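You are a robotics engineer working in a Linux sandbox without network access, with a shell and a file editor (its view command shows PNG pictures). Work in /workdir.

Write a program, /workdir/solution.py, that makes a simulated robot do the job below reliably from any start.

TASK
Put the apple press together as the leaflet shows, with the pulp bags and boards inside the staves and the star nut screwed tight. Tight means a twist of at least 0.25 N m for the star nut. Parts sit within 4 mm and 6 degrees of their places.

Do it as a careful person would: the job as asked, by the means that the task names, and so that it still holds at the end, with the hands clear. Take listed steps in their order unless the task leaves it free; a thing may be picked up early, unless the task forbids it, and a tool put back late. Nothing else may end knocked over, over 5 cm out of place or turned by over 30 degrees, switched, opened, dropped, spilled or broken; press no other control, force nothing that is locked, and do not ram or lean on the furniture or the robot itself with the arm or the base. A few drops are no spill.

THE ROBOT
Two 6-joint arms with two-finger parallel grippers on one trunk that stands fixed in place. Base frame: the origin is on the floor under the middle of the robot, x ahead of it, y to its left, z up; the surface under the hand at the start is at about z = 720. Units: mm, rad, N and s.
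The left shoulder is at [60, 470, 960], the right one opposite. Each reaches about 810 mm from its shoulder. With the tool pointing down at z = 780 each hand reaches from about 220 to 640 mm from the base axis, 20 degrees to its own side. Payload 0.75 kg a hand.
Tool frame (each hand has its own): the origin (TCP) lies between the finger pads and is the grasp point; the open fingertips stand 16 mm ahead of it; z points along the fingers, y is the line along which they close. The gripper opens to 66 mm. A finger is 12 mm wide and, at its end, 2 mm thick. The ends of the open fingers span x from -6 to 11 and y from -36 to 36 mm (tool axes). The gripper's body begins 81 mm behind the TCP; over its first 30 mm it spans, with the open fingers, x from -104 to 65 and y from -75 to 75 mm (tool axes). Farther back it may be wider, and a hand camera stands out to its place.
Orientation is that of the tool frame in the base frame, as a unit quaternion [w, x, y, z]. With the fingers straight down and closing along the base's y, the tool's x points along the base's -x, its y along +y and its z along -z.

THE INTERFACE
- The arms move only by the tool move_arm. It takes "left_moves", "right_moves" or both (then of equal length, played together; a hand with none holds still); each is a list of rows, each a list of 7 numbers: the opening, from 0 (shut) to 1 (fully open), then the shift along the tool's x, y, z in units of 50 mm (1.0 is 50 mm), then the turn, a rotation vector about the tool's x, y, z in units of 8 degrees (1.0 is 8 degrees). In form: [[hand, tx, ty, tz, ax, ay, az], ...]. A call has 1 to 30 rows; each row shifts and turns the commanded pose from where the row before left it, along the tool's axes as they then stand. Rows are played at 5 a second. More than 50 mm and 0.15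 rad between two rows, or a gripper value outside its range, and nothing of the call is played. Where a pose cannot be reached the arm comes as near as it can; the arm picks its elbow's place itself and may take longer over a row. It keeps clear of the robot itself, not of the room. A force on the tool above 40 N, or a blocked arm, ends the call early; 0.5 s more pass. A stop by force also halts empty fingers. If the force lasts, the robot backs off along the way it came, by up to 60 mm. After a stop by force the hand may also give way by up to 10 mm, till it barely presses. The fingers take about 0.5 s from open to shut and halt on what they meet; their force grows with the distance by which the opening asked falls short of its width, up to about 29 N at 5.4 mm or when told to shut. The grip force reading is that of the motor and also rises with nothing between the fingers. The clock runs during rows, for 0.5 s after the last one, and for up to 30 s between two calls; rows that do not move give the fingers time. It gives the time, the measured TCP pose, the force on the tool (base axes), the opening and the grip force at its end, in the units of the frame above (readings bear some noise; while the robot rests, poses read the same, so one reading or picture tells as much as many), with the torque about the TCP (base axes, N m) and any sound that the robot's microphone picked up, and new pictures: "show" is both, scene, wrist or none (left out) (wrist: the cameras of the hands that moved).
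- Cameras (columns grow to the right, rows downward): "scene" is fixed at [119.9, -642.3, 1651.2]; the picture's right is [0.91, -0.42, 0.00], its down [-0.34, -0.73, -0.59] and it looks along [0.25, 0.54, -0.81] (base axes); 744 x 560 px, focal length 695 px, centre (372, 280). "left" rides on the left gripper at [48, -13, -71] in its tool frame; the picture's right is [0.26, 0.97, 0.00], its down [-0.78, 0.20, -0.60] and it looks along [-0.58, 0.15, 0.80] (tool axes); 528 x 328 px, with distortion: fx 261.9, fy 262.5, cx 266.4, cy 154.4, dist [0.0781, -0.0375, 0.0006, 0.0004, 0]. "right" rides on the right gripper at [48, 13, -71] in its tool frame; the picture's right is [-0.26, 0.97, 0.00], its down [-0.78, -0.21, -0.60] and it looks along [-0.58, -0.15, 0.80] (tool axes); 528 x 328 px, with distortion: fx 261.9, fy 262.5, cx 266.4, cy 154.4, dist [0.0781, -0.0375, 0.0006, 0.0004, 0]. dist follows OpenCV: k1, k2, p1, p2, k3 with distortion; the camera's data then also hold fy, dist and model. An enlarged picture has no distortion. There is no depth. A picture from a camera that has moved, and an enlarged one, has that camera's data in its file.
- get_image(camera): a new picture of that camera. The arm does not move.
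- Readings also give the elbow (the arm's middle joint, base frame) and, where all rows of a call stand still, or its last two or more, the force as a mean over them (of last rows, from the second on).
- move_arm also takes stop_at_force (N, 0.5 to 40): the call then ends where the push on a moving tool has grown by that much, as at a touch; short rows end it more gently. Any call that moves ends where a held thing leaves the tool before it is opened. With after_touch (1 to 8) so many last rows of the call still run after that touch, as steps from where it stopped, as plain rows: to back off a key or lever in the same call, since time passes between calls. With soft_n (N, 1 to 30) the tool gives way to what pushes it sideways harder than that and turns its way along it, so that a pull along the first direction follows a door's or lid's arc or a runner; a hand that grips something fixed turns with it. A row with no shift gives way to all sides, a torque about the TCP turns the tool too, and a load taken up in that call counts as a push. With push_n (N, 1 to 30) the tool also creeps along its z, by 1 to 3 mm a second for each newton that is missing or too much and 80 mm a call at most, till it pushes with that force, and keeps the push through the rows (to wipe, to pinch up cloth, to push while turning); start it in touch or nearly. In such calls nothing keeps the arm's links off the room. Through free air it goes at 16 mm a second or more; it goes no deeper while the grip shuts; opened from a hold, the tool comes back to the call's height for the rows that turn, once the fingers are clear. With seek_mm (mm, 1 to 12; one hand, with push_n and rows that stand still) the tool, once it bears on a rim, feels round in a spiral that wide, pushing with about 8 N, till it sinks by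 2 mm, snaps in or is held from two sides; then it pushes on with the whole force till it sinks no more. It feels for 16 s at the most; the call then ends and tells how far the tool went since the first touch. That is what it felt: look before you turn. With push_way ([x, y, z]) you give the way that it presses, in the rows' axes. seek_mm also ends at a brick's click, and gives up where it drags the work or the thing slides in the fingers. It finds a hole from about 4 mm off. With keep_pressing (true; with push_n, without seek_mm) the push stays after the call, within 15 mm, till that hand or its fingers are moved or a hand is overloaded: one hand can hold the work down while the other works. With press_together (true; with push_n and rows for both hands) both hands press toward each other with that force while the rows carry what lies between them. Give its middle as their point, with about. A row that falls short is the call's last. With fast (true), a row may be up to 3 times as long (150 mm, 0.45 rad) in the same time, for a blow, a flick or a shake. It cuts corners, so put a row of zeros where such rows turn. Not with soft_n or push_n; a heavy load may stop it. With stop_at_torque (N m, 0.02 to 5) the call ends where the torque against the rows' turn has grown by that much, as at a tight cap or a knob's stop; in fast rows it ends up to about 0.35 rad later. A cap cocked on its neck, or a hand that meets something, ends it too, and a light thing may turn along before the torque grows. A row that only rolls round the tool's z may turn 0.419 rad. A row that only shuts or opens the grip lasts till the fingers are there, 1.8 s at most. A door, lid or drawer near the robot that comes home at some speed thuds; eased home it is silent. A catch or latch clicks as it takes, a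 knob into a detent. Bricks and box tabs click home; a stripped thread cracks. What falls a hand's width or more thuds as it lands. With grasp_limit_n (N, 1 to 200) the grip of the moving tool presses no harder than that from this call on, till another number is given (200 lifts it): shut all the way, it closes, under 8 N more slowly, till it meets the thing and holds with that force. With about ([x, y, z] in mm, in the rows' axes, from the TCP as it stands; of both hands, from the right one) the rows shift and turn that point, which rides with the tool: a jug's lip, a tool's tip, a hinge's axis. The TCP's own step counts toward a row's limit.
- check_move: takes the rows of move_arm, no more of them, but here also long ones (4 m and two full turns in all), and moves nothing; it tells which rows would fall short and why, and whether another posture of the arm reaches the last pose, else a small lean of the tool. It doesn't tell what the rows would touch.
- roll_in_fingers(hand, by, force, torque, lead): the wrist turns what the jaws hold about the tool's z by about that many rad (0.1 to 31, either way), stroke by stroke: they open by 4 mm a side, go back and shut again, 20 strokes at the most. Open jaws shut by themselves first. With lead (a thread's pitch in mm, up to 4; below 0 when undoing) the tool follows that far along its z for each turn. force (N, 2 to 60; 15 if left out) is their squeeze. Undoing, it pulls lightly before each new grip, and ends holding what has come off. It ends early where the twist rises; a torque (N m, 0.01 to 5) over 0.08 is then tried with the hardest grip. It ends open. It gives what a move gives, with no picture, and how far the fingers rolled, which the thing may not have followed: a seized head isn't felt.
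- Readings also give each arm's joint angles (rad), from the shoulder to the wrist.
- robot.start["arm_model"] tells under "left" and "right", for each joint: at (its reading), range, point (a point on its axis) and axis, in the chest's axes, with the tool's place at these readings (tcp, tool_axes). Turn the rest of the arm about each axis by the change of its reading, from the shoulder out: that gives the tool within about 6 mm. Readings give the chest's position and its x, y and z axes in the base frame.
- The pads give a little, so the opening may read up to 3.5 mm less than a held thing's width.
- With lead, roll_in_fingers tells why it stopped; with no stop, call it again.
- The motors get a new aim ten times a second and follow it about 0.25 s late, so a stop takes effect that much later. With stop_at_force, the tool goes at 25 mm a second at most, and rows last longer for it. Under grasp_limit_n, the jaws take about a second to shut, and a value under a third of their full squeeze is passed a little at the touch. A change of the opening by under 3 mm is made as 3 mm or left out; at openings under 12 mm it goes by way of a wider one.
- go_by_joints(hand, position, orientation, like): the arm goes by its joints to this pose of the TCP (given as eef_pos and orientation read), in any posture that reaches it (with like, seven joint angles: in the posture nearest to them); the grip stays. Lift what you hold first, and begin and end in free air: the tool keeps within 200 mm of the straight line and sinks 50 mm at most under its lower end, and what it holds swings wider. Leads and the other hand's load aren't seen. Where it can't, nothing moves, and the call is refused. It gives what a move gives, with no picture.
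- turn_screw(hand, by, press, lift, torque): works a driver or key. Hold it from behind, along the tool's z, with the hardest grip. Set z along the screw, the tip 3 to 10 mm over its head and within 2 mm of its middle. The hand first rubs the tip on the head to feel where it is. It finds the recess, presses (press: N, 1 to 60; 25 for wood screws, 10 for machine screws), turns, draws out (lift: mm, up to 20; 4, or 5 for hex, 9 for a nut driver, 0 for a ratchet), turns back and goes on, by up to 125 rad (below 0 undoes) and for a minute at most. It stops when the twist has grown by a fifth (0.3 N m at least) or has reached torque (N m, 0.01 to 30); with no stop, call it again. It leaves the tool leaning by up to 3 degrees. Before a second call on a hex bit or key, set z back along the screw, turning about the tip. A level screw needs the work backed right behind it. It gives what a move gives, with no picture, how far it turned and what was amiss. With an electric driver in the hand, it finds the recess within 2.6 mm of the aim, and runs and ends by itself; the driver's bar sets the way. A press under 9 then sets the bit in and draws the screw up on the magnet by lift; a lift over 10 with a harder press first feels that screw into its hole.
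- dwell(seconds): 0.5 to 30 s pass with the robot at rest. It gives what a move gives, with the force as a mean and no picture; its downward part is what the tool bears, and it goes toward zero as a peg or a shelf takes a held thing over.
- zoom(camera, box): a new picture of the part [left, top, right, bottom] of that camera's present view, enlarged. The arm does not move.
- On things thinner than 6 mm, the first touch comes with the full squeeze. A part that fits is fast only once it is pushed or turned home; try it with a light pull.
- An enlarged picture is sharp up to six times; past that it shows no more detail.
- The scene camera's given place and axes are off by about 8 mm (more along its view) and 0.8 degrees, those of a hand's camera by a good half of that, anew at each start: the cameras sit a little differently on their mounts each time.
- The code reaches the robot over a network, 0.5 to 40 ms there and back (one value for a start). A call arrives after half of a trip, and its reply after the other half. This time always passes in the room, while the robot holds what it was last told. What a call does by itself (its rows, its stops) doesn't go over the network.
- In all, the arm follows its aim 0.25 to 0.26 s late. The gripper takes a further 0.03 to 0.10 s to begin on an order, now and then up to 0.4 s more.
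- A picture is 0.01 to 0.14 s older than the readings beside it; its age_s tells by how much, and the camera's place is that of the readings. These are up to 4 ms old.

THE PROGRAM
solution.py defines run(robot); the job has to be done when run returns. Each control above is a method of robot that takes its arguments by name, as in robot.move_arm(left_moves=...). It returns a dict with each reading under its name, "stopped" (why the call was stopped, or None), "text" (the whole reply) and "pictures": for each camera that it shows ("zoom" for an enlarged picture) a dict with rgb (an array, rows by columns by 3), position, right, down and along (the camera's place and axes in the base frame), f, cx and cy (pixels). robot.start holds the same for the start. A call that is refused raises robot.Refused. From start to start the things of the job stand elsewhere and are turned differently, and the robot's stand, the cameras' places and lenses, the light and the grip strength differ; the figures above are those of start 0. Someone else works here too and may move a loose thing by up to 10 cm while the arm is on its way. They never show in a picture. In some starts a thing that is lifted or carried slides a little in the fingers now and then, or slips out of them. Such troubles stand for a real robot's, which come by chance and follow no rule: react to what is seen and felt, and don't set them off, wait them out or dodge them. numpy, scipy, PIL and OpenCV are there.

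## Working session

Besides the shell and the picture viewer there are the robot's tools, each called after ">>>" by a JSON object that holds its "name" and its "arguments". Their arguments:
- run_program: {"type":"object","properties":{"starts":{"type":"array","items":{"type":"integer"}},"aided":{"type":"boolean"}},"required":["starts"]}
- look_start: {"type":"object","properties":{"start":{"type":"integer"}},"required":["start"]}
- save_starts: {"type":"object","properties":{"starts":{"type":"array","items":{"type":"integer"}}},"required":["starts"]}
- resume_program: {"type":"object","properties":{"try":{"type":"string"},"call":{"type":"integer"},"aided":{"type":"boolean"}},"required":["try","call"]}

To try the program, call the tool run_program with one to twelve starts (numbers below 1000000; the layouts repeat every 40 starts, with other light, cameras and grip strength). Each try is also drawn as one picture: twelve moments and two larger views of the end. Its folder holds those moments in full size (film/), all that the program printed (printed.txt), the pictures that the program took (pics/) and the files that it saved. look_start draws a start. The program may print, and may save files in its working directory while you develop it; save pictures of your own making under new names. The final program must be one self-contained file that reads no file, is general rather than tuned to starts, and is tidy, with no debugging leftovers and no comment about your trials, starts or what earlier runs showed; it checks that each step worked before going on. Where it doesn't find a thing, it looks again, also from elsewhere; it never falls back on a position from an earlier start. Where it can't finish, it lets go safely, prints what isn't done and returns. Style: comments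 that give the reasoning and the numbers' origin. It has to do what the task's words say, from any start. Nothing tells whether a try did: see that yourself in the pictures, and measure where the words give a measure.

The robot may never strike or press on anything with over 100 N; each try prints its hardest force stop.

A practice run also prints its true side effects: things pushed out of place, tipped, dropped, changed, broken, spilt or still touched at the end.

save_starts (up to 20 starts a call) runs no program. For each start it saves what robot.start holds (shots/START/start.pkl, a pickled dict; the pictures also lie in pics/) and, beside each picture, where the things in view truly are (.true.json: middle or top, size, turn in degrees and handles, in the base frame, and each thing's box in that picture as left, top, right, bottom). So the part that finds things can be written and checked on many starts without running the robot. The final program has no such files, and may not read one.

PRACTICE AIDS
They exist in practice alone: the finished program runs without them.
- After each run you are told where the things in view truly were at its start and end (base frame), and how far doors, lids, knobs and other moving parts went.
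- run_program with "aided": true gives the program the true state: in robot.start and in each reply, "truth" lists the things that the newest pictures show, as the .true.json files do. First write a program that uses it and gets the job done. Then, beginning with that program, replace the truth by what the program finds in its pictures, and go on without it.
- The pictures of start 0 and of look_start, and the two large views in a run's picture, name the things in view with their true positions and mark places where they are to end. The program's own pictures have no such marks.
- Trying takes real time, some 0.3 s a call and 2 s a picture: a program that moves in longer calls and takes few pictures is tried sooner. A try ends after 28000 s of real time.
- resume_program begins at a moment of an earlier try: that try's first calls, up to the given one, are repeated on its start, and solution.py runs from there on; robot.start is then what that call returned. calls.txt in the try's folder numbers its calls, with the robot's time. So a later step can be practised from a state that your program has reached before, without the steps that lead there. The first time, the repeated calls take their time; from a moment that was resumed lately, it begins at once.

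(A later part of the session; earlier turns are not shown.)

```bash
cd /workdir; cat src/p74_plans.py src/p75_hands.py
```

```text
# ------------------------------------------------------------------- plans

class Seat:
    """A part's place in the press, given in the pan's axes.

    The part begins to enter it `mouth` mm higher up and has to be `within` so many mm of its line by then.
    Each of `ways` is (cost, points in the seat's axes from just over the mouth out into free air), and each
    of `strokes` is (cost, angle by which the part is turned there before it is let go).
    """

    def __init__(self, kind, local, mouth, within, room, ways, strokes=((0, 0),)):
        self.kind, self.local, self.mouth, self.within, self.room = kind, local, mouth, within, room
        self.ways, self.strokes = ways, strokes


def on_spindle(kind, z):
    mouth = SPINDLE_TOP - z
    return Seat(kind, shift(z=z), mouth, 0.9, 5, [(0, [(0, 0, mouth + 4.5), (0, 0, mouth + 32)]),
                                                  (0.4, [(0, 0, mouth + 4.5), (0, 0, mouth + 16)])])


def beside_spindle(z):
    """Ways for a half-round part: in from outside or, where the arm is too short for that, along its flat face."""
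    return [(toll, [(0, 0, z), (0, 1, z + 18), (x, y, z + 21)]) for x, y, toll in ((0, 25, 0), (25, 7, 1), (-25, 7, 1))]


# A stave that came straight down could catch on the board, 4 mm beside it.  So it comes in low: from outside
# or, where the arm is too short for that, from the side on which there is no stave yet.
STAVE_WAYS = [(toll + extra, [(0, 0, 23), (2, 0, high - 2), (x, y, high)])
              for high, extra in ((55, 0), (36, 0.3)) for x, y, toll in ((22, 0, 0), (9, 22, 0.2), (9, -22, 0.2))]
BAG_SEATS = [Seat(BAG, turn(Z, a) @ shift(z=FLOOR), 18.5, 1.3, 3, beside_spindle(24)) for a in (0, math.pi)]
BOARD_SEATS = [Seat(BOARD, turn(Z, a) @ shift(z=115), 0, 1.3, 3, beside_spindle(6)) for a in (0, math.pi)]
STAVE_SEATS = [Seat(STAVE, turn(Z, rad(30 * k)) @ shift(POCKET_RADIUS, 0, FLOOR), 18.5, 0.9, 3, STAVE_WAYS)
               for k in range(12)]
HOOP_SEAT = Seat(HOOP, shift(z=132), 18, 0.9, 4, [(0, [(0, 0, 22), (0, 0, 68)])])
BLOCK_SEAT, WASHER_SEAT = on_spindle(BLOCK, 131), on_spindle(WASHER, 159.5)
# The nut is first set on the spindle's top.  It is turned by whole sixths, so that the grip is the same each time.
STROKES = [(0, rad(120)), (0.8, rad(60))]
NUT_SEAT = Seat(NUT, shift(z=SPINDLE_TOP - 1), 0, 0.9, 8.5, [(0, [(0, 0, 5.5), (0, 0, 30)])], STROKES)
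# The leaflet's steps 2 to 9.  Within a step the order is free.
STEPS = [BAG_SEATS, BOARD_SEATS, STAVE_SEATS[:6], STAVE_SEATS[6:], [HOOP_SEAT], [BLOCK_SEAT], [WASHER_SEAT], [NUT_SEAT]]
LIFT = [(0, 0, 20), (0, 0, 45)]     # the way up from where a thing is taken
DETOUR = 2.0        # what it costs to put a thing down on the way and take it anew


def toppled(thing):
    return thing.kind is BAG and 45 < lean(thing.T) < 135 and not thing.holder


class Planner(Survey):
    """Choosing the order of the parts, and for each the arm, the grasp and any stop on the way."""

    def __init__(self, robot):
        super().__init__(robot)
        self.later = {}         # the seats for the present kind of part that are still to come, and their berths

    def loose(self, kind):
        return [t for t in self.all_of(kind) if t.seat is None]

    def stand_in(self, kind, T):
        part = copy.copy(self.probe)
        part.kind, part.local = kind, T
        return part

    def open_seats(self, seats):
        return [seat for seat in seats if all(thing.seat is not seat for thing in self.things)]

    def source(self, thing):
        """The fingers open well clear of a thing, unless it is in the pan or something else is too close for that."""
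        if thing.holder:
            return Held(thing, GRASPS[thing.kind].only(inv(thing.local), thing.holder.width + 1))
        for room in (8.5, 5, 3)[2 * int(np.linalg.norm((thing.middle - self.pan.T[:3, 3])[:2]) < 80):]:
            berth = Berth(self, thing, thing.T, LIFT, room)
            if self.taking(berth) < 2 * DETOUR:
                break
        return berth

    def taking(self, source):
        return Transfer(self.arms, [(source, Held(source.thing, source.grasps))]).cost

    def ration(self, sources):
        """Put a toll on those of some like parts that later seats will need.

        Many a seat is within reach of one arm only, and so is many a part.
        """
        costs = np.array([[min(Transfer(self.arms, [(source, b) for b in berths], 3 * DETOUR).cost, 3 * DETOUR)
                           for berths in self.later.values()] for source in sources])
        without = [np.delete(costs, k, 0) for k in range(len(sources))]
        tolls = [rest[linear_sum_assignment(rest)].sum() for rest in without]
        for source, toll in zip(sources, tolls):
            source.toll = toll - min(tolls)

    def berths(self, seat, thing):
        T = self.pan.T @ seat.local
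        berths = [Berth(self, thing, T, np.array(way) @ T[:3, :3].T, seat.room, toll + extra, seat, stroke)
                  for toll, way in seat.ways for extra, stroke in seat.strokes]
        return [b for b in berths if Placed(thing.solids(b.way[-1] @ T)).gap(b.obstacles, 8) >= 8]

    def order(self, kind):
        """The open seats for a kind, with their berths, in an order in which no part is in the way of a later one.

        It is found backwards: with all of them filled, the part that is easiest to take out goes in last.
        """
        steps = [self.open_seats(step) for step in STEPS if step[0].kind is kind]
        things, order = list(self.things), {}
        parts = {seat: self.stand_in(kind, self.pan.T @ seat.local) for step in steps for seat in step}

        def cost(seat):
            return Transfer(self.arms, [(Held(parts[seat], GRASPS[kind]), berth) for berth in berths[seat]]).cost

        for step in steps[::-1]:
            for _ in step:
                self.things = things + list(parts.values())
                berths = {seat: self.berths(seat, parts[seat]) for seat in step if seat in parts}
                last = min(berths, key=cost)
                order = {last: berths[last], **order}
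                del parts[last]
        self.things = things
        return order

    def neighbours(self, thing):
        """All that stands out from the table and the work boards, but for this thing."""
        return Placed([s for t in self.things if t is not thing and not t.holder
                       for s in t.solids()[t.kind in (MAT, TRAY):]] + [(STAND, np.eye(4))])

    def stations(self, thing, rests, count):
        """Up to so many berths, drawn at random round the pan, at which a thing can be left in one of these poses."""
        others = self.neighbours(thing)
        for _ in range(30 * count):
            rest = rests[self.random.integers(len(rests))]
            x, y = self.random.normal((self.pan.T[0, 3] - 60, self.pan.T[1, 3] / 2), (100, 190))
            place = shift(x, y) @ turn(Z, self.random.uniform(-math.pi, math.pi))
            level = self.level_under(thing.kind, place, rest)
            gap = Placed(thing.solids(shift(z=level) @ place @ rest)).gap(others, 45) if level else 0
            # A toppled bag needs room round it to be stood up.
            roomy = all(math.dist(bag.middle[:2], (x, y)) > 200 for bag in filter(toppled, self.things))
            if gap > 12 and count and roomy:
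                count -= 1
                yield Berth(self, thing, shift(z=level) @ place @ rest, [(0, 0, 6), (0, 0, 36)], 6, (45 - gap) / 60)

    def meetings(self, thing):
        """Berths in mid-air, drawn at random, at which one hand could hold a stave or the hoop out to the other.

        A lying stave can only be taken nearly square to its length, which does not suit every pocket.
        A narrow table has no room for the hoop where both arms reach it.
        """
        others, mesh = self.neighbours(thing), thing.kind.mesh
        angles = ((90, 90, 0), (25, 20, 40)) if thing.kind is STAVE else (0, (90, 0, 0))
        for _ in range(900):
            x, y, z = self.random.uniform((260, -150, 50), (520, 150, 260))
            slant, slope, roll = np.radians(self.random.normal(*angles))
            T = shift(x, y, TABLE + z) @ turn(Z, slant) @ turn(Y, slope) @ turn(Z, roll) @ shift(*-mesh.middle)
            if Placed(thing.solids(T)).gap(others, 30) >= 30:
                # Were it to fall, it had better fall only a little way, and onto the bare table.
                below = Placed(thing.solids(shift(z=25 - z) @ T)).gap(others, 30)
                edge = max(self.off_table(apply(T, mesh.corners)).max() + 30, 0)
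                yield Berth(self, thing, T, [], 8.5, z / 200 + (30 - max(below, 0) + edge) / 25)

    def park(self, source, rests):
        """A transfer to any station, in the first of these poses for which there is one."""
        for rest in rests:
            transfer = Transfer(self.arms, [(source, station) for station in self.stations(source.thing, [rest], 80)])
            if transfer:
                return transfer.chosen()
        raise Stuck(f"no way was found to move a {source.thing.kind.name}")

    def plan(self, seat, things, detour=DETOUR, whim=0.0):
        """The first transfer on the cheapest way of one of these things to a seat, directly or by a station.

        Random tolls of up to `whim` keep a choice that has failed from being made over and over.
        """
        part = things[0] if len(things) == 1 else self.stand_in(seat.kind, np.eye(4))     # all others stay obstacles
        sources, targets = [self.source(thing) for thing in things], self.berths(seat, part)
        if len(sources) > 1:
            self.ration(sources)
        elif part.holder and part.kind in (STAVE, HOOP):
            sources.append(Offer(self, part, part.T, part.holder, part.holder.q))
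        for source in sources:
            source.toll += self.random.uniform(0, whim, len(source.grasps.costs))
        for target in targets:
            target.toll += self.random.uniform(0, whim)
        best = Transfer(self.arms, [(s, t) for s in sources for t in targets])
        if best.cost < detour + 0.5:
            return best.chosen()
        total, rests, easiest = best.cost, [rest for rest, _ in seat.kind.rests], min(sources, key=self.taking)
        least = self.taking(easiest) + detour
        # A stave is laid on its face or its edge, whichever suits the next grasp; all else stays upright.
        stations = self.stations(part, rests if seat.kind is STAVE else rests[:1], 900)
        meetings = self.meetings(part) if seat.kind in (STAVE, HOOP) else []
        for stops in (meetings, stations) if seat.kind is STAVE else (stations, meetings):
            for n, stop in enumerate(stops):
                if total <= least or (n >= 200 and total < np.inf):
                    break
                first = Transfer(self.arms, [(s, stop) for s in sources], total - detour)
                if first:
                    if not stop.way:
                        stop = Offer(self, part, stop.T, first.arm, first.arm.joints_for(first.goal @ first.grasp))
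                    second = Transfer(self.arms, [(stop, t) for t in targets], total - detour - first.cost)
                    if second:
                        best, total = first, first.cost + second.cost + detour
        # If one stop will not do, the thing is moved anyhow, and upright if it can be: from there it may.
        return best.chosen() if best else self.park(easiest, rests)


# ---------------------------------------------------------------- handling

PRESS = 16.0        # mm by which a command may lead a thing that is held up; the soft arm then presses with 10 to 20 N


class Lost(Exception):
    """A thing is not where it was thought to be, on the table or in the hand."""

    def __init__(self, thing):
        super().__init__(f"a {thing.kind.name} is not where it was")
        self.thing = thing


def misfit(thing, T):
    """How far (mm, degrees) a thing is from a pose, or from the nearest that its symmetry makes the same."""
    D = inv(T) @ thing.T
    period = GRASPS[thing.kind].period
    twist = 0 if thing.kind in (BLOCK, WASHER, NUT) else math.degrees(wrap(heading(D), period))
    off = thing.middle - apply(T, thing.kind.mesh.middle)
    off[2] = max(abs(off[2]) - 2.5, 0)      # what it rests on sets its height, which pictures tell to 2.5 mm
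    return np.array([np.linalg.norm(off), math.hypot(lean(D), twist)])


def levelled(thing, T):
    """A thing's own place and heading at the height and level of the pose T, which pictures tell less well."""
    middle = thing.kind.mesh.middle
    R = rot(Z * heading(thing.T @ inv(T))) @ T[:3, :3]
    return pose((*thing.middle[:2], apply(T, middle)[2]), R) @ shift(*-middle)


def wound(T, nut, angle):
    """The pose T as it is carried along when a nut at the pose `nut` is turned clockwise down its thread."""
    x, y = nut[:2, 3]
    return shift(x, y, -PITCH * angle / (2 * math.pi)) @ turn(Z, -angle) @ shift(-x, -y) @ T


class Hands(Planner):
    """Taking things up and putting them down, under the eyes of all three cameras."""

    # Looking.

    def sees(self, camera, thing):
        return self.in_sight(camera.T, camera, samples(thing), self.bodies(but=[thing]) + self.robot_solids())

    def pictures_of(self, thing):
        """New pictures from those cameras that have a thing in sight, each first corrected by the pan if it can be.

        One that has never been is left out: it may be so far off that it takes one thing's edges for another's.
        """
        pictures = []
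        for camera in self.cameras:
            if self.sees(camera, thing) > 0.2:
                due = camera not in self.sighted or (thing is not self.pan
                                                     and apart(camera.T, self.sighted[camera])[0] > 10)
                if due and self.sees(camera, self.pan) > 0.2:
                    self.sight_pan(self.picture(camera, samples(self.pan)))
                if camera in self.sighted:
                    pictures.append(self.picture(camera, samples(thing), 14))
        return pictures

    def look(self, thing, doubts, about=None, least=LIKE_ENOUGH - 0.05):
        """Fit a thing anew, allowing that it has moved by each of `doubts` in turn.  Returns whether it was seen.

        A wider doubt wins only by a clearly better fit, as it gives more room to a false one.
        """
        pictures = self.pictures_of(thing)
        if not pictures:
            return False
        before, best = self.belief.P.copy(), (least - 0.05, None, None)
        for doubt in doubts:
            thing.loosen(doubt, about)
            fit = self.fit(thing, pictures)
            if fit.likeness > best[0] + 0.05:
                best = fit.likeness, fit, self.belief.P
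            self.belief.P = before.copy()
            if fit.likeness > 0.5 and fit.surprise < 4.5:
                break
        if best[1]:
            self.belief.P = best[2]
            best[1].accept()
        return bool(best[1])

    def look_in_hand(self, arm):
        """See how a thing sits in the fingers now: it can slide along the pads and turn between them."""
        thing = arm.load
        doubts = [spread((1, 0.2, 1), (0.3, 1.5, 0.3)), spread((4, 0.5, 4), (1.5, 6, 1.5)),
                  spread((8, 1, 8), (4, 18, 4))]
        if arm.dropped:
            raise Lost(thing)
        return self.look(thing, doubts, arm.tool @ shift(*PAD))

    def check_pan(self):
        """The pan stands free, so it may have been shifted with all that is in it."""
        shares = {camera: self.sees(camera, self.pan) for camera in self.sighted}
        if self.look(self.pan, [spread((mm, mm, 0), (0, 0, mm / 2)) for mm in (0.15, 3)]):
            self.sighted.update({camera: camera.T for camera in shares if shares[camera] > 0.2})
        elif max(shares.values()) > 0.5:
            raise Lost(self.pan)

    def watch(self, arm, points, postures, thing, anew=False):
        """Have the other hand's camera on these points of a thing, well clear of these postures of this arm.

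        A held thing turns most easily about the line along which the fingers close, which shows best along that line.
        """
        other, closing = self.other(arm), arm.tool_at(postures[0])[:3, 1]
        avoid = Placed([s for q in postures for s in arm.with_load(q)])
        screens = arm.solids(postures[0])
        eye = other.camera.T
        if (not anew and np.linalg.norm(eye[:3, 3] - points.mean(0)) < 400 and abs(eye[:3, 2] @ closing) > 0.4
                and Placed(other.solids()).gap(avoid, 40) >= 40
                and self.in_sight(eye, other.camera, points, self.bodies([thing]) + screens + other.solids()) > 0.7):
            return

        def cost(T, _):
            sameness = np.maximum(0, 1 - np.linalg.norm(T[:, :3, 3] - eye[:3, 3], axis=1) / 150)
            return -2.5 * np.abs(T[:, :3, 2] @ closing) + 5 * anew * sameness

        for share, far in ((0.85, 340), (0.6, 430), (0.35, 600)):
            q = self.viewpoint(other, points, (210, far), (10, 60), cost, share, [thing], avoid, screens)
            way = q is not None and self.route(other, other.q, q)
            if way:
                return other.follow(other.through(way))
        self.go(other, HOME)

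    # Taking.

    def approach(self, arm, T):
        """Go to a tool pose, the other arm drawing back if it stands too near."""
        q, other = arm.joints_for(T), self.other(arm)
        if Placed(arm.with_load(q)).gap(Placed(other.solids()), 35) < 35:
            self.go(other, HOME)
        self.go(arm, q)

    def bring(self, arm, T, onward, point, within, tries):
        """Home in on the tool pose T till a point (tool axes) is so near its line towards the pose `onward`.

        Returns how near it came.
        """
        way = unit(onward[:3, 3] - T[:3, 3])
        for k in range(tries + 1):
            miss = apply(arm.tool, point) - apply(T, point)
            aside = np.linalg.norm(np.cross(miss, way))
            if (aside < within * (1 + 0.25 * max(k - 3, 0)) and abs(miss @ way) < 2.5) or k == tries:
                return aside
            arm.home_in(T, onward)

    def hover(self, arm, T, opening, thing, leeway):
        """Go to a tool pose near a thing.  Returns whether that is still within `leeway` (mm, degrees) of its place."""
        if abs(arm.opening - opening) > 3:
            arm.set_opening(opening)
        arm.anchor()
        self.approach(arm, T)
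        planned = thing.T
        if not (self.look_in_hand(thing.holder) if thing.holder else
                self.look(thing, [spread((1, 1, 0.3), (0.3, 0.3, 1)), spread((6, 6, 1), (1, 1, 8))])):
            raise Lost(thing)
        return (np.array(apart(thing.T, planned)) < leeway).all()

    def reach(self, transfer):
        """Bring the open fingers round a thing.  Returns False if it is no longer where the plan took it to be."""
        arm, thing = transfer.arm, transfer.source.thing
        opening = min(transfer.width + 2 * transfer.source.room, FULL_OPENING)
        if not self.hover(arm, thing.T @ transfer.grasp @ shift(z=-BACK), opening, thing, (6, 8)):
            return False
        # The hand is put in line while its fingertips are still short of the thing, and once more round it.
        for short, within in ((26, 1.5), (0, 2.0)):
            tool = thing.T @ transfer.grasp
            arm.glide(tool @ shift(z=-short), speed=0.35)
            self.bring(arm, tool @ shift(z=-short), tool @ shift(z=10), PAD, within, 3)
        return True

    def take(self, transfer):
        arm, berth, thing = transfer.arm, transfer.source, transfer.source.thing
        if not self.reach(transfer):
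            return False
        if not arm.pinch(transfer.width):
            self.let_go(arm, transfer.width + 2 * berth.room)
            raise Lost(thing)
        giver = thing.holder
        self.hold(arm, thing)
        if giver:
            giver.load = None
            self.let_go(giver, giver.gripped + 20)
        # Pinched askew, it may or may not turn square to the pads.
        askew = math.degrees(math.acos(np.abs(transfer.grasp[:3, 1]).max()))
        thing.loosen(spread(0, (0, 0, 0.6 * askew)), thing.T @ pose(apply(transfer.grasp, PAD)))
        arm.glide(*[w @ arm.tool for w in berth.way], speed=0.35)
        return True

    def hold(self, arm, thing):
        """The pads centre the thing and turn it square to them; along them it may be anywhere near."""
        arm.load, arm.gripped = thing, arm.width
        thing.put(thing.T, spread(0, 0), arm)
        thing.loosen(spread((2, 1.2, 2), (1.5, 3, 2)), arm.tool @ shift(*PAD))

    # Putting down.

    def let_go(self, arm, opening):
        if arm.load:
            arm.load.put(arm.load.T, spread(1, 1))
        arm.load = None
        arm.set_opening(opening)
        arm.glide(arm.tool @ shift(z=-BACK), gain=0)

    def arrive(self, transfer):
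        """Bring the held thing to just over the mouth of its berth.  Returns False if the plan no longer holds."""
        arm, berth, thing = transfer.arm, transfer.target, transfer.arm.load

        def tool(way):
            return way @ transfer.goal @ inv(thing.local)

        def steady():
            """Whether the thing is seen, and sits in the fingers much as the plan took it to."""
            if not self.look_in_hand(arm):
                self.watch(arm, points, postures, thing, anew=True)
                if not self.look_in_hand(arm):
                    raise Lost(thing)
            return (np.array(apart(inv(thing.local), transfer.grasp)) < (4, 4)).all()

        low, high = berth.way[0], berth.way[-1]
        postures = [arm.joints_for(tool(w)) for w in berth.way + [shift(z=60) @ high]]
        postures += self.sweep(arm, tool(np.eye(4)), transfer.goal, berth.stroke)
        points = np.r_[samples(thing, low @ transfer.goal), samples(thing, high @ transfer.goal)]
        self.watch(arm, points, postures, thing)
        self.check_pan()
        if (np.array(apart(self.pan.T, berth.landmark)) > (5, 4)).any():
            return False
        if berth.seat:
            transfer.goal = self.pan.T @ inv(berth.landmark) @ transfer.goal
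        self.approach(arm, tool(high))
        if not steady():
            return False
        arm.glide(*[tool(w) for w in berth.way[::-1]], speed=0.35, gain=0.4)
        within = berth.seat.within if berth.seat else 3
        if steady() and self.bring(arm, tool(low), tool(np.eye(4)), thing.local[:3, 3], within, 6) < within + 1.2:
            return True
        arm.glide(*[w @ inv(low) @ arm.tool for w in berth.way[1:]], speed=0.35, gain=0)
        return False

    def sink(self, arm, goal, height):
        """Push the held thing down, by its command, till it would be so high over the pose `goal` or is held up."""
        while True:
            left = arm.load.T[2, 3] - goal[2, 3] - height
            step = min(left, PRESS - arm.lead)
            if step > 1:
                arm.nudge(*[-Z * s for s in np.linspace(0, step, math.ceil(step / 3) + 1)[1:]])
            if step <= 1 or step == left:
                return arm.load.T[2, 3] - goal[2, 3]

    def enter(self, arm, goal, mouth):
        """Get the held thing through the mouth of its seat.  Returns whether it went in.

        Where it catches, the soft arm presses it on the rim with some 7 N while a small circle finds the opening.
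        """
        height = self.sink(arm, goal, max(mouth - 11, 0))
        for radius in (2.5, 3.5):
            if height > mouth - 5.5:
                arm.nudge(*[radius * (rot(Z * rad(a)) @ X) for a in range(0, 361, 45)], np.zeros(3))
                height = arm.load.T[2, 3] - goal[2, 3]
        return height <= mouth - 5.5

    def sweep(self, arm, T, nut, angle):
        """Postures all through a stroke from the tool pose T, and drawn back from those."""
        return [arm.joints_for(wound(T, nut, a) @ shift(z=z))
                for a in np.arange(0, angle + 0.01, rad(30)) for z in (0, -BACK)]

    def wind(self, arm, T, nut, angle, pace=7, **options):
        """Take the tool from pose T round a nut at that pose, at so many degrees a row."""
        poses = [wound(T, nut, angle * share) for share in eased(abs(angle) / rad(pace))]
        arm.follow(list(arm.joints_for(np.array(poses))), **options)

    def deliver(self, transfer, leeway):
        """Put the held thing down within `leeway` (mm, degrees) of its berth.  Returns False if it is still held."""
        if not self.arrive(transfer):
            return False
        arm, berth, thing, goal = transfer.arm, transfer.target, transfer.arm.load, transfer.goal
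        mouth = berth.seat.mouth if berth.seat else 0
        if not mouth or self.enter(arm, goal, mouth):
            # Pressed hard, the arm would give way sideways and drag the thing along.
            if self.sink(arm, goal, -1.0) > 2.5 and mouth:
                self.sink(arm, goal, -2.0)
            if berth.stroke:
                self.wind(arm, shift(z=-2) @ goal @ inv(thing.local), goal, berth.stroke, gain=0)
            if self.look_in_hand(arm) and (misfit(thing, goal) < leeway).all():
                self.let_go(arm, arm.gripped + 1 + 2 * berth.room)
                return True
        rise = shift(z=goal[2, 3] - thing.T[2, 3])
        arm.glide(*[w @ rise @ arm.tool for w in berth.way], speed=0.3, gain=0)
        return False
```

```bash
cd /workdir; cat src/p80_shoves.py src/p60_cell.py; cat dev/harness.py dev/h_job.py dev/t_job.py dev/t_res.py dev/mk.sh
```

```text
# ------------------------------------------------------------------ shoves
# What no pinch can get hold of is first moved with the fingertips.  A toppled bag is wider than the fingers open,
# so it is steered to the work board and tipped up over that board's edge.  A flat thing that lies too far out
# is dragged nearer, and one that has landed on its edge is felled.

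TIP = np.array([3.0, 0.0, 16.0])    # midway between the fingers' ends, in the tool's axes
OVERHANG = 0.3                      # the share of a thing's radius that may stick out over the table's edge
PUSHES = list(product((30, 70, 120), (130, -130, 320, -320, 1e5)))      # lengths and radii


def pointing(tilt, roll=0.0):
    """The tool with its fingertips at the origin, leaning from straight down towards x.  Angles in degrees."""
    return turn(Y, rad(180 - tilt)) @ turn(Z, rad(roll)) @ shift(*-TIP)


def bend(length, radius):
    """The pose reached by going so far along x while turning left with this radius."""
    return shift(y=radius) @ turn(Z, length / radius) @ shift(y=-radius)


def footing(thing, axis):
    """A frame on the table under a thing's middle, x along one of the thing's axes, and how it would lie on that."""
    place = shift(*thing.middle[:2], TABLE) @ turn(Z, math.atan2(thing.T[1, axis], thing.T[0, axis]))
    return place, thing.kind.resting(inv(place) @ thing.T)


class Shove:
    """Tool poses that should leave a thing at `end`: in free air, just short of it, a row apart, and in free air."""

    def __init__(self, cell, thing, tools, opening, end):
        self.thing, self.opening, self.end, self.cost = thing, opening, end, np.inf
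        ways = np.array([tools, tools @ shift(*TIP) @ turn(Z, math.pi) @ shift(*-TIP)])     # the hand either way round
        options = [(strain(q, tools).max(), arm, tools, q) for arm in cell.arms
                   for tools, q in zip(ways, arm.joints_for(ways)) if np.abs(np.diff(q, axis=0)).max() < 0.5]
        for cost, arm, tools, q in sorted((o for o in options if o[0] < np.inf), key=lambda o: o[0]):
            obstacles = cell.obstacles(None, but=[thing])
            solids = (arm.solids(posture, opening) for posture in [*q[1:-2:4], *q[[-2, -1, 0]]])
            if all(Placed(s[:2]).gap(obstacles, 2) >= 2 and Placed(s[2:]).gap(obstacles, 8) >= 8 for s in solids):
                self.cost, self.arm, self.tools = cost, arm, tools
                break

    def __bool__(self):
        return bool(self.cost < np.inf)


class Shoves(Hands):
    """Planning and making shoves."""

    def open_lane(self, thing, poses):
        """Whether a thing can slide on through these poses, off a work board perhaps, but never against one."""
        corners, others = thing.kind.solids[0].corners, self.neighbours(thing)
        was_over, room = self.on_board(apply(poses[0], corners), 4).any(), Placed(thing.solids(poses[0])).gap(others, 6)
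        core = corners + OVERHANG * (thing.kind.mesh.middle - corners)
        for T in poses[1:]:
            over = self.on_board(apply(T, corners), -3).any()
            if (over > was_over or not self.uncluttered(apply(T, core)).all()
                    or Placed(thing.solids(T)).gap(others, 6) < room):
                return False
            was_over = over
        return True

    # A toppled bag.  It lies as `rest` on the frame `place`, and is pushed along that frame's x.

    def tipping(self, bag, place, rest, edge):
        """Push the bag's far end till its foot meets an edge, and on in an arc about that edge till it stands."""
        x, y, _ = (inv(edge) @ place)[:3, 3]
        pivot = edge @ shift(0, y, BOARD_TOP - TABLE)
        end = pivot @ turn(Y, math.pi / 2) @ inv(pivot) @ edge @ shift(-42.5, y) @ rest
        if not (-120 < x < -40 and abs(y) < 110 and abs(heading(inv(edge) @ place)) < rad(20)
                and self.open_lane(bag, [place @ rest, edge @ shift(-47, y) @ rest])
                and Placed(bag.solids(end)).gap(self.neighbours(bag), 20) >= 20):
            return None
        # The tips start 24 mm up its end face, 6 mm short of it.  These radii keep them on it with 5 to 15 N.
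        arc = [pivot @ pose(rot(Y * rad(a)) @ X * -np.interp(a, (10, 45, 80), (80, 78, 84)))
               @ pointing(np.interp(a, (14, 60), (30, 20))) for a in np.linspace(10, 97, 13)]
        # Where something is in a finger's way, the tips keep closer together and off the middle, and start steeper.
        for (short, up, tilt), (opening, aside) in product(((53, 24, 30), (51, 28, 16)),
                                                           ((20, 0), (14, 0), (14, 6), (14, -6), (14, 11), (14, -11))):
            start = pose(apply(place, (-short, 0, up)), edge[:3, :3]) @ pointing(tilt)
            shares = np.arange(0, 1, 7 / apart(arc[0], start)[0])
            tools = [start @ shift(z=-55), *(nudged(start, difference(arc[0], start) * s) for s in shares), *arc,
                     shift(z=40) @ arc[-1]]
            shove = Shove(self, bag, pose(aside * edge[:3, 1]) @ tools, opening, end)
            if shove:
                shove.cost += abs(aside) / 6 + max(abs(y) - 75, 0) / 10     # near a corner it stands less firmly
                return shove
        return None

    def steering(self, bag, place, rest, length, radius):
        """Push the bag with the fingertips well apart, so that it follows them round a bend."""
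        places = [place @ bend(s, radius) for s in range(-10, length + 1, 5)]
        level = self.level_under(BAG, places[-1], rest, OVERHANG)
        if not (level and self.open_lane(bag, [p @ rest for p in places[2::4] + places[-1:]])):
            return None
        # Its end is flat and high.  Its side is met low down, or it would roll; there it either slopes or overhangs.
        low = 12 + (BOARD_TOP - TABLE) * self.on_board(place[None, :3, 3])[0]
        stances = ([(47, 25, 30), (47, 28, 14), (48, 30, 4)] if abs(rest[0, 2]) > 0.7 else
                   [(50, low, 15), (50, low, 30)] if rest[2, 1] > 0 else [(36, low, 50)])
        for x, z, tilt in stances:
            tools = np.array(places + [places[-3]]) @ shift(-x, 0, z) @ pointing(tilt)
            tools = np.array([tools[0] @ shift(z=-55), *tools, tools[-1] @ shift(z=-55)])
            shove = Shove(self, bag, tools, 44, shift(z=level - TABLE) @ places[-1] @ rest)
            if shove:
                return shove
        return None

    def righting(self, bag):
        """The first shove on the best way to stand a bag up: some pushes, as in parking, and then the tip."""
        quarters = [turn(Z, rad(90 * k)) for k in range(4)]
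        edges = [footing(*self.all_of(MAT), 0)[0] @ quarter @ shift(-135) for quarter in quarters]

        place, rest = footing(bag, 2)
        goals = [edge @ shift(-75, y) for edge in edges for y in range(-90, 91, 30)
                 if self.tipping(bag, edge @ shift(-75, y), rest, edge)]
        goals = np.reshape(goals, (-1, 4, 4))

        def remoteness(T):
            far = np.linalg.norm(goals[:, :2, 3] - apply(T, BAG.mesh.middle)[:2], axis=1)
            return np.min(np.maximum(far - 25, 0) / 35 + 2.5 * np.abs(goals[:, :3, 1] @ T[:3, 2]), initial=20)

        # The most promising way is followed up first, and a push is worked out only when its turn has come.
        queue, been, best = [(0, 0, place, rest, None, None)], set(), (np.inf, None)
        while queue and queue[0][0] < best[0] and len(been) < 300:
            _, cost, place, rest, push, first = queue.pop(0)
            there = place @ bend(*push) if push else place
            key = (*np.round(there[:2, 3] / 20), *np.round((there @ rest)[:2, 2] * 4))
            shove = push and key not in been and self.steering(bag, place, rest, *push)
            if push and not shove:
                continue
            been.add(key)
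            cost, first = cost + (shove.cost / 2 if push else 0), first or shove
            for place, rest in [(there @ quarter, inv(quarter) @ rest) for quarter in quarters]:
                lengthwise = abs(rest[0, 2]) > 0.7
                for tip in filter(None, (self.tipping(bag, place, rest, edge) for edge in edges if lengthwise)):
                    best = min(best, (cost + tip.cost, first or tip), key=lambda b: b[0])
                for push in PUSHES:
                    further = cost + (1 if lengthwise else 1.4) + push[0] / 200
                    queue.append((further + remoteness(place @ bend(*push) @ rest), further, place, rest, push, first))
            queue.sort(key=lambda entry: entry[0])
        return best[1]

    # A flat thing out of reach.

    def holds_on(self, thing, arm):
        """Tool poses and openings with which one pad's edge bears on a thing's top and the other finger hangs free.

        The fingers are slippery but for their pads, which face each other.  So the hand leans, and is rolled so that
        one finger is the lower by most of the thing's height.
        """
        points, body = apply(thing.T, thing.kind.mesh.points), Placed(thing.solids())
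        rim, drop = points[points[:, 2] > points[:, 2].max() - 2.5], min(np.ptp(points[:, 2]) - 5, 12)
        away = thing.middle - shoulder(arm.sign)
        for point in rim[::len(rim) // 16 + 1]:
            point = point + 9 * unit((thing.middle - point) * [1, 1, 0])
            for tilt, aside, roll in product((28, 36, 44, 52), (0, 20, -20), (90, 65, 115)):
                opening = drop / (math.sin(rad(tilt)) * math.sin(rad(roll)))
                T = (pose(point) @ turn(Z, math.atan2(away[1], away[0]) + rad(aside)) @ pointing(tilt, roll)
                     @ shift(y=-opening / 2))
                if opening > 12 and Placed(hand_solids(T, opening)[1:2]).gap(body, 4) >= 4:
                    yield T, opening

    def dragging(self, thing):
        """The drag that best brings a flat thing towards where it can be taken."""
        arm, (place, rest), drags = self.nearest_arm(thing.middle), footing(thing, 0), []
        home = unit((shoulder(arm.sign) - thing.middle) * [1, 1, 0])
        for degrees, length in product(range(-90, 91, 30), (40, 70, 100)):
            way = [pose(rot(Z * rad(degrees)) @ home * s) for s in range(0, length + 1, 5)]
            if self.level_under(thing.kind, way[-1] @ place, rest) and self.open_lane(thing, way[::2] @ thing.T):
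                taking = self.taking(Berth(self, thing, way[-1] @ thing.T, LIFT, 8.5))
                drags.append((min(taking, 3 * DETOUR) + abs(degrees) / 60 - way[-1][:3, 3] @ home / 100, way))
        holds = list(self.holds_on(thing, arm))
        for _, way in sorted(drags, key=lambda d: d[0])[:4]:
            path = np.array([shift(z=30), shift(z=8), *way, shift(z=40) @ way[-1]])
            best = min((Shove(self, thing, path @ T, opening, way[-1] @ thing.T) for T, opening in holds),
                       key=lambda shove: shove.cost, default=None)
            if best:
                best.tools[2:-1] = shift(z=-8) @ best.tools[2:-1]       # the soft arm then presses with about 6 N
                return best
        return None

    # Anything else.

    def jab(self, thing, place, end):
        """A push along x from a frame within a thing, with the hand leaning that way or else as its reach demands."""
        away, body = thing.middle - shoulder(self.nearest_arm(thing.middle).sign), Placed(thing.solids())
        for aim, tilt in product((heading(place), math.atan2(away[1], away[0])), (30, 15, 50)):
            line = np.array([pose(apply(place, X * s)) @ turn(Z, aim) @ pointing(tilt) for s in range(-120, 40, 4)])
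            k = next((k for k, T in enumerate(line[:-8]) if Placed(hand_solids(T, 14)).gap(body, 1) < 1), 0)
            tools = [line[k - 3] @ shift(z=-55), *line[k - 3:k + 8], line[k + 5], line[k + 5] @ shift(z=-55)]
            shove = k >= 3 and Shove(self, thing, np.array(tools), 14, end)
            if shove:
                return shove
        return None

    def poking(self, thing):
        """The short push that does most good, if any: it fells what stands on edge and shifts what is hemmed in."""
        points, others, pokes = apply(thing.T, thing.kind.mesh.points), self.neighbours(thing), []

        def plight(T):
            taking = self.taking(Berth(self, thing, T, LIFT, 5))
            return min(taking, 4 * DETOUR) - Placed(thing.solids(T)).gap(others, 60) / 20

        foot = shift(z=points[:, 2].min() - TABLE) @ footing(thing, 2 * (45 < lean(thing.T) < 135))[0]
        for place in [foot @ turn(Z, rad(degrees)) for degrees in range(0, 360, 30)]:
            front, _, top = apply(inv(place), points).max(0)
            thin = front < 0.35 * top
            motion = shift(front) @ turn(Y, math.pi / 2) @ shift(-front) if thin else shift(28)
            end, aim = place @ motion @ inv(place) @ thing.T, place @ shift(z=top - 11 if thin else 7)
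            shove = self.open_lane(thing, [thing.T, end]) and self.jab(thing, aim, end)
            if shove:
                pokes.append((plight(end) + shove.cost / 2 - 3 * thin, shove))
        cost, shove = min(pokes, key=lambda poke: poke[0], default=(np.inf, None))
        return shove if cost < plight(thing.T) else None

    def handy(self, thing):
        return not toppled(thing) and self.taking(self.source(thing)) < 3 * DETOUR

    def coaxing(self, thing):
        """A shove that leads straight to a thing's being handy, if there is one."""
        if thing.kind in (BOARD, BLOCK, WASHER):
            return self.poking(thing) if 15 < lean(thing.T) < 165 else self.dragging(thing)
        return toppled(thing) and self.righting(thing)

    def hindrance(self, thing):
        """A loose part that has to be moved aside, with nearer ones perhaps, before a thing can be got at."""
        things = self.things
        parts = [t for t in things if t.kind in (BOARD, BLOCK, WASHER, NUT) and t is not thing and not t.seat
                 and math.dist(t.middle, thing.middle) < 300 and self.handy(t)]
        for part in sorted(parts, key=lambda t: math.dist(t.middle, thing.middle)):
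            self.things = [t for t in self.things if t is not part]
            if self.handy(thing) or self.coaxing(thing):
                break
        else:
            part = None
        self.things = things
        return part

    def make(self, shove):
        """Returns False if the thing is no longer where the plan took it to be."""
        arm, tools = shove.arm, shove.tools
        self.go(self.other(arm), HOME)
        if not self.hover(arm, tools[0], shove.opening, shove.thing, (3, 4)):
            return False
        arm.glide(tools[1], speed=0.3)
        self.bring(arm, tools[1], tools[3], TIP, 1.5, 3)
        arm.glide(tools[2], speed=0.15, gain=0)
        arm.follow(list(arm.joints_for(tools[3:-1])), gain=0)
        arm.glide(tools[-1], speed=0.15, gain=0)
        shove.thing.put(shove.end, spread(4, 4))
        return True


# ------------------------------------------------------------ the work cell

class Stuck(Exception):
    """A step could not be done; the text says which."""
< truncated lines 259-334 >
...ay):
            """A load is carried low, so that it would not fall far."""
            height = arm.tool_at(np.array(way))[:, 2, 3].max() if arm.load else 0
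            return sum(effort(a, b) + 0.5 for a, b in zip(way, way[1:])) + height / 60

        lift = np.array([0, -1, 0, 0, 0, 0])
        pairs = [(a, b) for a in exits(q0) for b in exits(q1)]
        ways = [[]] + [[(q0 + q1) / 2 + h * lift] for h in (0.1, 0.2, 0.35, 0.5)] + [[a, b] for a, b in pairs]
        for k in range(300):
            a, b = pairs[k % len(pairs)]
            size = self.random.uniform(0.3, 1.3) * np.array([0.3, 0.25, 0.3, 0.4, 0.4, 0.4])
            via = a + (b - a) * self.random.uniform() + size * (self.random.normal(size=6) + 0.8 * lift)
            ways.append([[via], [via, b], [a, via], [a, via, b]][k % 4])
        ways = [[q0] + way + [q1] for way in ways if all(reachable(q) for q in way)]
        for way in sorted(ways, key=toll):
            if all(free(a, b) for a, b in zip(way, way[1:])):
                return way
        return None

    def go(self, arm, q):
        """Go to a posture; the other arm draws back first if it is in the way."""
        way, other = self.route(arm, arm.q, q), self.other(arm)
        if way is None and other.load is None and effort(other.q, HOME) > 0.2:
            other.follow(other.through(self.route(other, other.q, HOME) or []))
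            way = self.route(arm, arm.q, q)
        way = way or self.route(arm, arm.q, q, 8.0)
        if way is None:
            raise Stuck(f"the {arm.name} arm finds no free way")
        arm.follow(arm.through(way))

    # Looking.

    def robot_solids(self):
        solids = self.arms[0].solids() + self.arms[1].solids() + [(STAND, np.eye(4))]
        return solids + [(LIMBS[0], a.frames_at(a.q)[0]) for a in self.arms]

    def bodies(self, but=()):
        return [(t.kind.mesh, t.T) for t in self.things if t not in but and t.kind is not MAT]

    def picture(self, camera, points=None, border=12.0):
        """A new picture, enlarged (six times at most) to these points and `border` mm round them."""
        low, high = np.zeros(2), camera.size.astype(float)
        if points is not None:
            seen = apply(inv(camera.T), points)
            seen = seen[seen[:, 2] > 20]
            if len(seen):
                uv = seen[:, :2] / seen[:, 2:] * camera.f + camera.centre
                pad = border * camera.f / np.median(seen[:, 2])
                low, high = np.clip(uv.min(0) - pad, 0, high), np.clip(uv.max(0) + pad, 0, high)
        size = camera.size * np.clip(((high - low) / camera.size).max(), 1 / 6, 1)
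        corner = np.clip((low + high - size) / 2, 0, camera.size - size)
        reply = self.robot.zoom(camera=camera.name, box=np.round(np.r_[corner, corner + size]).astype(int).tolist())
        return Picture(camera, reply["pictures"]["zoom"], self.robot_solids())

    def fit(self, thing, pictures):
        return Fit(thing, pictures, self.bodies(but=[thing]))

    def in_sight(self, T, camera, points, bodies):
        """The share of the points that this camera would see from pose T."""
        view = inv(T)
        seen = apply(view, points)
        uv = seen[:, :2] / np.maximum(seen[:, 2:], 1) * camera.f + camera.centre
        inside = (seen[:, 2] > 40) & ((uv > 12) & (uv < camera.size - 12)).all(1)
        return np.mean(inside & ~hidden(seen, [(body, view @ at) for body, at in bodies]))

    def viewpoint(self, arm, points, distance, elevation=(35, 88), cost=None, share=0.8, but=(), avoid=None,
                  screens=None):
        """A free posture whose camera sees the points from within these distances (mm) and elevations (deg)."""
        n, camera = 1500, arm.camera
        azimuth, up = self.random.uniform(-math.pi, math.pi, n), np.radians(self.random.uniform(*elevation, n))
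        along = -np.c_[np.cos(up) * np.cos(azimuth), np.cos(up) * np.sin(azimuth), np.sin(up)]
        right = np.cross(along, self.random.normal(size=(n, 3)))
        right /= np.linalg.norm(right, axis=1, keepdims=True)
        T = np.tile(np.eye(4), (n, 1, 1))
        T[:, :3, :3] = np.stack([right, np.cross(along, right), along], 2)
        T[:, :3, 3] = np.mean(points, 0) - along * self.random.uniform(*distance, (n, 1))
        # The fingers stand in the picture's lower part, so the points are put above its middle.
        T = T @ turn(X, rad(-6 if arm.width > 50 else -21))
        q = arm.joints_for(T @ inv(camera.mount))
        T, q = T[reachable(q, 0.1)], q[reachable(q, 0.1)]
        costs = effort(arm.q, q) + (cost(T, q) if cost else 0)
        obstacles = self.obstacles(arm)
        bodies = self.bodies(but) + (screens or self.other(arm).solids()) + [(STAND, np.eye(4))]
        for k in np.argsort(costs)[:150]:
            solids = Placed(arm.with_load(q[k]))
            if (solids.low[:, 2].min() > HEADROOM and solids.gap(obstacles, 25) >= 25
                    and (avoid is None or solids.gap(avoid, 45) >= 45)
                    and self.in_sight(T[k], camera, points, bodies + solids.pairs[:2]) >= share):
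                return q[k]
        return None
# ---- dev harness: call counter, log, overlays, checkpoints
import pickle,time,traceback,os,io,sys
np.set_printoptions(precision=2,suppress=True,linewidth=220)
class Counted:
    def __init__(s,r): s.r=r; s.n=0; s.start=r.start; s.Refused=r.Refused; s.truth=r.start.get('truth'); s.last=r.start
    def __getattr__(s,k):
        f=getattr(s.r,k)
        def g(**kw):
            s.n+=1; r=f(**kw); s.last=r
            if r.get('truth'): s.truth=r['truth']
            if r.get('stopped'): log('STOP',k,r['stopped'])
            return r
        return g
ROB=None; T0=time.time()
def log(*a):
    with open('log.txt','a') as f: print('%4d %5.0f'%(ROB.n if ROB else 0,(ROB.last.get('t') or 0) if ROB else 0),*['%.2f'%x if isinstance(x,float) else x for x in a],file=f)
def _statics():
    d={k:v for k,v in globals().items() if isinstance(v,(type,Kind,Mesh))}
    for k,v in list(d.items()):
        if isinstance(v,Kind): d[k+'.mesh']=v.mesh
    for k in('UNEXPLORED','FINGERS','PALM','LIMBS'):
        for i,v in enumerate(globals()[k]): d[f'{k}{i}']=v
    for i,v in enumerate([s for st in STEPS for s in st]): d[f'SEAT{i}']=v
    d['robot']=ROB; return d
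def checkpoint(obj,tag):
    ids={id(v):k for k,v in _statics().items()}
    class P(pickle.Pickler):
        def persistent_id(s,o): return ids.get(id(o))
    for a in obj.arms: a.reply={k:v for k,v in a.reply.items() if k!='pictures'}
    later,obj.later=getattr(obj,'later',{}),{}
    with open(f'ck_{ROB.n}.pkl','wb') as f: P(f).dump(obj)
    obj.later=later
    log('CHECKPOINT',tag)
def vec(arm,k): return np.array(arm.reply[arm.name+"_"+k])
def restore(path):
    d=_statics()
    class U(pickle.Unpickler):
        def persistent_load(s,k): return d[k]
    ROB.n=int(path.rsplit('_',1)[1][:-4]); return U(open(path,'rb')).load()
def overlay(p,items):
    im=p.rgb.copy()
    for o,col in items:
        for u in o.uv: cv2.circle(im,tuple(int(round(x*16)) for x in u),12,col,-1,cv2.LINE_AA,4)
    return im
_fit=Cell.fit; FITS=[0]
def _logfit(self,thing,pictures):
    f=_fit(self,thing,pictures); FITS[0]+=1; os.makedirs('dbg',exist_ok=True); d=difference(f.T,thing.T)
    log('  fit',FITS[0],thing.kind.name,''.join(p.camera.name[0] for p in pictures),'like %.2f score %.2f col %.2f n %.0f surp %.1f'%(f.likeness,f.score,f.colour,f.amount,f.surprise),'moved',d[:3],np.degrees(d[3:]))
    for p,o in zip(pictures,f.outlines(f.delta)):
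        cv2.imwrite('dbg/%04d_%03d_%s_%s.jpg'%(ROB.n,FITS[0],thing.kind.name.split()[0],p.camera.name[0]),overlay(p,[(o,(0,255,0))])[...,::-1])
    return f
Cell.fit=_logfit
def begin(robot):
    global ROB; ROB=Counted(robot); return ROB
def describe(c):
    for t in c.things:
        if t.kind is not STAVE: log(t.kind.name,centre(t),'z',t.T[2,3],'lean',lean(t.T),'yaw',math.degrees(heading(t.T)))
    for a in c.arms: log(a.name,'off',np.degrees(a.errors[:6]),'base',a.errors[24:],'cast',a.camera.cast)
def logged(cls,name,fmt):
    f=getattr(cls,name)
    def g(self,*a,**k):
        r=f(self,*a,**k); log(name,*fmt(self,r,*a,**k)); return r
    setattr(cls,name,g)
logged(Survey,'candidates',lambda s,r,kind,*a,**k:(kind.name,' | '.join('%.2f (%.0f,%.0f) l%.0f'%(v,*apply(T,kind.mesh.middle)[:2],lean(T)) for v,T in r[:5])))
logged(Survey,'confirm',lambda s,r,things,*a:([t.kind.name for t in things],'false:',[t.kind.name for t in r]))
_cover=Survey.cover
def _savecover(self,*a):
    r=_cover(self,*a); os.makedirs('dbg',exist_ok=True); log('cover',len(r))
    for i,p in enumerate(r): cv2.imwrite('dbg/%04d_cover%02d.jpg'%(ROB.n,i),p.rgb[...,::-1])
    return r
Survey.cover=_savecover
def centre(t): return t.middle
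# ---- dev: logging of the job's steps
def _seatname(s): return '%s%d'%(s.kind.name,round(math.degrees(heading(s.local))/30)%12) if s else 'station'
def rel(th,goal):
    d=difference(th.T,goal); R=goal[:3,:3]; return 'off',R.T@d[:3],np.degrees(R.T@d[3:])
logged(Planner,'order',lambda s,r,kind:[_seatname(x) for x in r])
logged(Planner,'plan',lambda s,r,seat,things,*a:(_seatname(seat),r.arm.name,('held' if r.source.thing.holder is r.arm else 'OFFERED') if r.source.thing.holder else centre(r.source.thing),'->',_seatname(r.target.seat),r.goal[:3,3],'cost',r.cost,'tilt %.0f'%(180-lean(r.grasp)),'w',float(r.width),'way',r.target.way[-1][:3,3] if r.target.way else 'MID-AIR'))
logged(Hands,'take',lambda s,r,t:(r,'width',float(t.arm.width),'of',float(t.width)))
logged(Hands,'arrive',lambda s,r,t:(r,*rel(t.arm.load,t.goal),'grasp off %.1f mm %.1f deg'%apart(inv(t.arm.load.local),t.grasp)))
logged(Hands,'enter',lambda s,r,arm,goal,m:(r,*rel(arm.load,goal),'F',vec(arm,'wrist_force')))
logged(Hands,'deliver',lambda s,r,t,*a:(r,*rel(t.source.thing,t.goal)))
logged(Hands,'sink',lambda s,r,arm,goal,h:(h,*rel(arm.load,goal),'F',vec(arm,'wrist_force')))
_br=Hands.bring
def _logbr(s,arm,T,on,pt,*a):
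    m=lambda:T[:3,:3].T@(apply(arm.tool,pt)-apply(T,pt)); b=m(); n=ROB.n; r=_br(s,arm,T,on,pt,*a); log('bring (tool axes)',b,'->',m(),ROB.n-n); return r
Hands.bring=_logbr
def truth_of(c,th):
    r=ROB.get_image(camera='scene'); tr=r.get('truth') or []; key=dict(bag='bag',board='board',stave='stave').get(th.kind.name,th.kind.name)
    T=[t for t in tr if key in t['name']]; pn=[t for t in tr if 'pan' in t['name']]
    if not T or not pn: return None
    P=shift(*pn[0]['centre'][:2],720)@turn(Z,rad(pn[0]['yaw']))@shift(0,11); near=apply(inv(c.pan.T),centre(th)); t=min(T,key=lambda t:np.linalg.norm(apply(inv(P),t['centre'])-near))
    d=apply(inv(P),t['centre'])-near
    return (d,t['yaw']-pn[0]['yaw'],t['tilt']) if np.linalg.norm(d)<25 else None
_fill=Job.fill
def _logfill(s,seat):
    _fill(s,seat); th=[t for t in s.things if t.seat is seat][0]
    log('FILLED',_seatname(seat),'misfit %.1f mm %.1f deg'%tuple(misfit(th,s.pan.T@seat.local)),*(['truth-belief',truth_of(s,th)] if ROB.truth else [])); checkpoint(s,_seatname(seat))
Job.fill=_logfill
_fa=Job.find_again
def _logfa(s,th): log('LOST',th.kind.name,centre(th),'held' if th.holder else ''); _fa(s,th); log('FOUND',th.kind.name,centre(th),'lean',lean(th.T))
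Job.find_again=_logfa
def adopt(c):
    "an old checkpoint becomes a Job"
    c.__class__=Job
    if c.bare.shape!=TILES.shape[:2]: c.bare=np.pad(c.bare,[(2,4),(0,0)]); c.map_under([t for t in c.things if t.kind in GRASPS and t.kind is not STAVE])
    for k,v in dict(later={},sighted={},tight=False,cameras=[c.scene]+[a.camera for a in c.arms]).items(): c.__dict__.setdefault(k,v)
    for t in c.things+[c.probe]: t.__dict__.setdefault('seat',None); t.__dict__.setdefault('carrier',t.__dict__.pop('holder',None))
    c.__dict__.setdefault('turned',0.); c.__dict__.setdefault('friction',[.15])
    for a in c.arms: a.both=c.arms; a.__dict__.setdefault('gripped',0.); a.__dict__.setdefault('command',forward(a.sign,a.aim))
    for a in c.arms: c.sighted.setdefault(a.camera,np.eye(4))
    return c
_lg=Hands.let_go
def _loglg(s,arm,o):
    if not arm.load: log('let go of nothing, width',float(arm.width))
    _lg(s,arm,o)
Hands.let_go=_loglg
def sounds(arm): return [l for l in arm.reply['text'].splitlines() if 'sound' in l.lower() or 'hear' in l.lower()]
logged(Job,'follow_nut',lambda s,r,nut:(r,'yaw',math.degrees(heading(nut.T)),'lean',lean(nut.T),'pan',s.pan.T[:2,3],math.degrees(heading(s.pan.T))))
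logged(Job,'screw',lambda s,r,nut:(r,))
_wi=Hands.wind
def _logwi(s,arm,T,n,a,*p,**k):
    try: _wi(s,arm,T,n,a,*p,**k)
    finally: log('wind %.0f got %.1f'%(math.degrees(a),math.degrees(heading(T@inv(arm.tool)))),'F',vec(arm,'wrist_force'),'T',vec(arm,'wrist_torque'),'w',float(arm.width),sounds(arm))
Hands.wind=_logwi
_cg=Counted.__getattr__
def _cget(s,k):
    f=_cg(s,k)
    def g(**kw):
        r=f(**kw); x=[l for l in r.get('text','').splitlines() if 'sound' in l.lower() or 'heard' in l.lower()]
        if x: log('SOUND',x)
        return r
    return g
Counted.__getattr__=_cget
_ro=Cell.route
def _logro(s,arm,q0,q1,*a):
    g=[Placed(arm.with_load(q)).gap(Placed(s.other(arm).with_load(s.other(arm).q)),40) for q in(q0,q1)]
    if min(g)<25: log('CLOSE to other arm',arm.name,np.array(g))
    return _ro(s,arm,q0,q1,*a)
Cell.route=_logro
_sv=Survey.survey
def _logsv(s): _sv(s); describe(s); checkpoint(s,"surveyed")
Survey.survey=_logsv
logged(Shoves,'make',lambda s,r,sh:(r,sh.arm.name,sh.thing.kind.name,'cost',sh.cost,'w',float(sh.opening),'end',apply(sh.end,sh.thing.kind.mesh.middle),'lean',lean(sh.end),'axis',sh.end[:3,2],'F',vec(sh.arm,'wrist_force')))
def finish(c,work):
    for step in (work,c.withdraw):
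        try: step()
        except Exception: log(traceback.format_exc()); print('FAILED',traceback.format_exc().splitlines()[-1])
    print('calls',ROB.n,'real',round(time.time()-T0),'cpu',round(time.process_time()),'undone:',c.undone())
def run(robot):
    c=Job(begin(robot)); finish(c,c.work)
# resume: the checkpoint is chosen by matching the robot's readings
import glob
def pick(robot,pattern):
    for f in sorted(glob.glob(pattern),reverse=True):
        c=restore(f)
        if all(np.abs(a.reading-read_joints(robot.start,a.name)).max()<.01 for a in c.arms): log('restored',f); return adopt(c)
    c=adopt(restore(sorted(glob.glob(pattern))[-1])); log('readings differ')
    for a in c.arms: a.take(robot.start); a.anchor()
    return c
def run(robot):
    r=begin(robot); c=pick(robot,CK)
    try:
        for kind in dict.fromkeys(step[0].kind for step in STEPS[:UPTO]): c.put_in(kind)
    except Exception: log(traceback.format_exc()); print('FAILED',traceback.format_exc().splitlines()[-1])
    print('calls',r.n,'real',round(time.time()-T0),'cpu',round(time.process_time()),'seated',sum(t.seat is not None for t in c.things))
#!/bin/bash
# dev/mk.sh 'checkpoint glob' UPTO [tail]
echo "CK='/workdir/runs/$1'; UPTO=$2" > /tmp/ck.py
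cd /workdir && python dev/build.py dev/harness.py dev/h_job.py /tmp/ck.py dev/t_res.py $3
```

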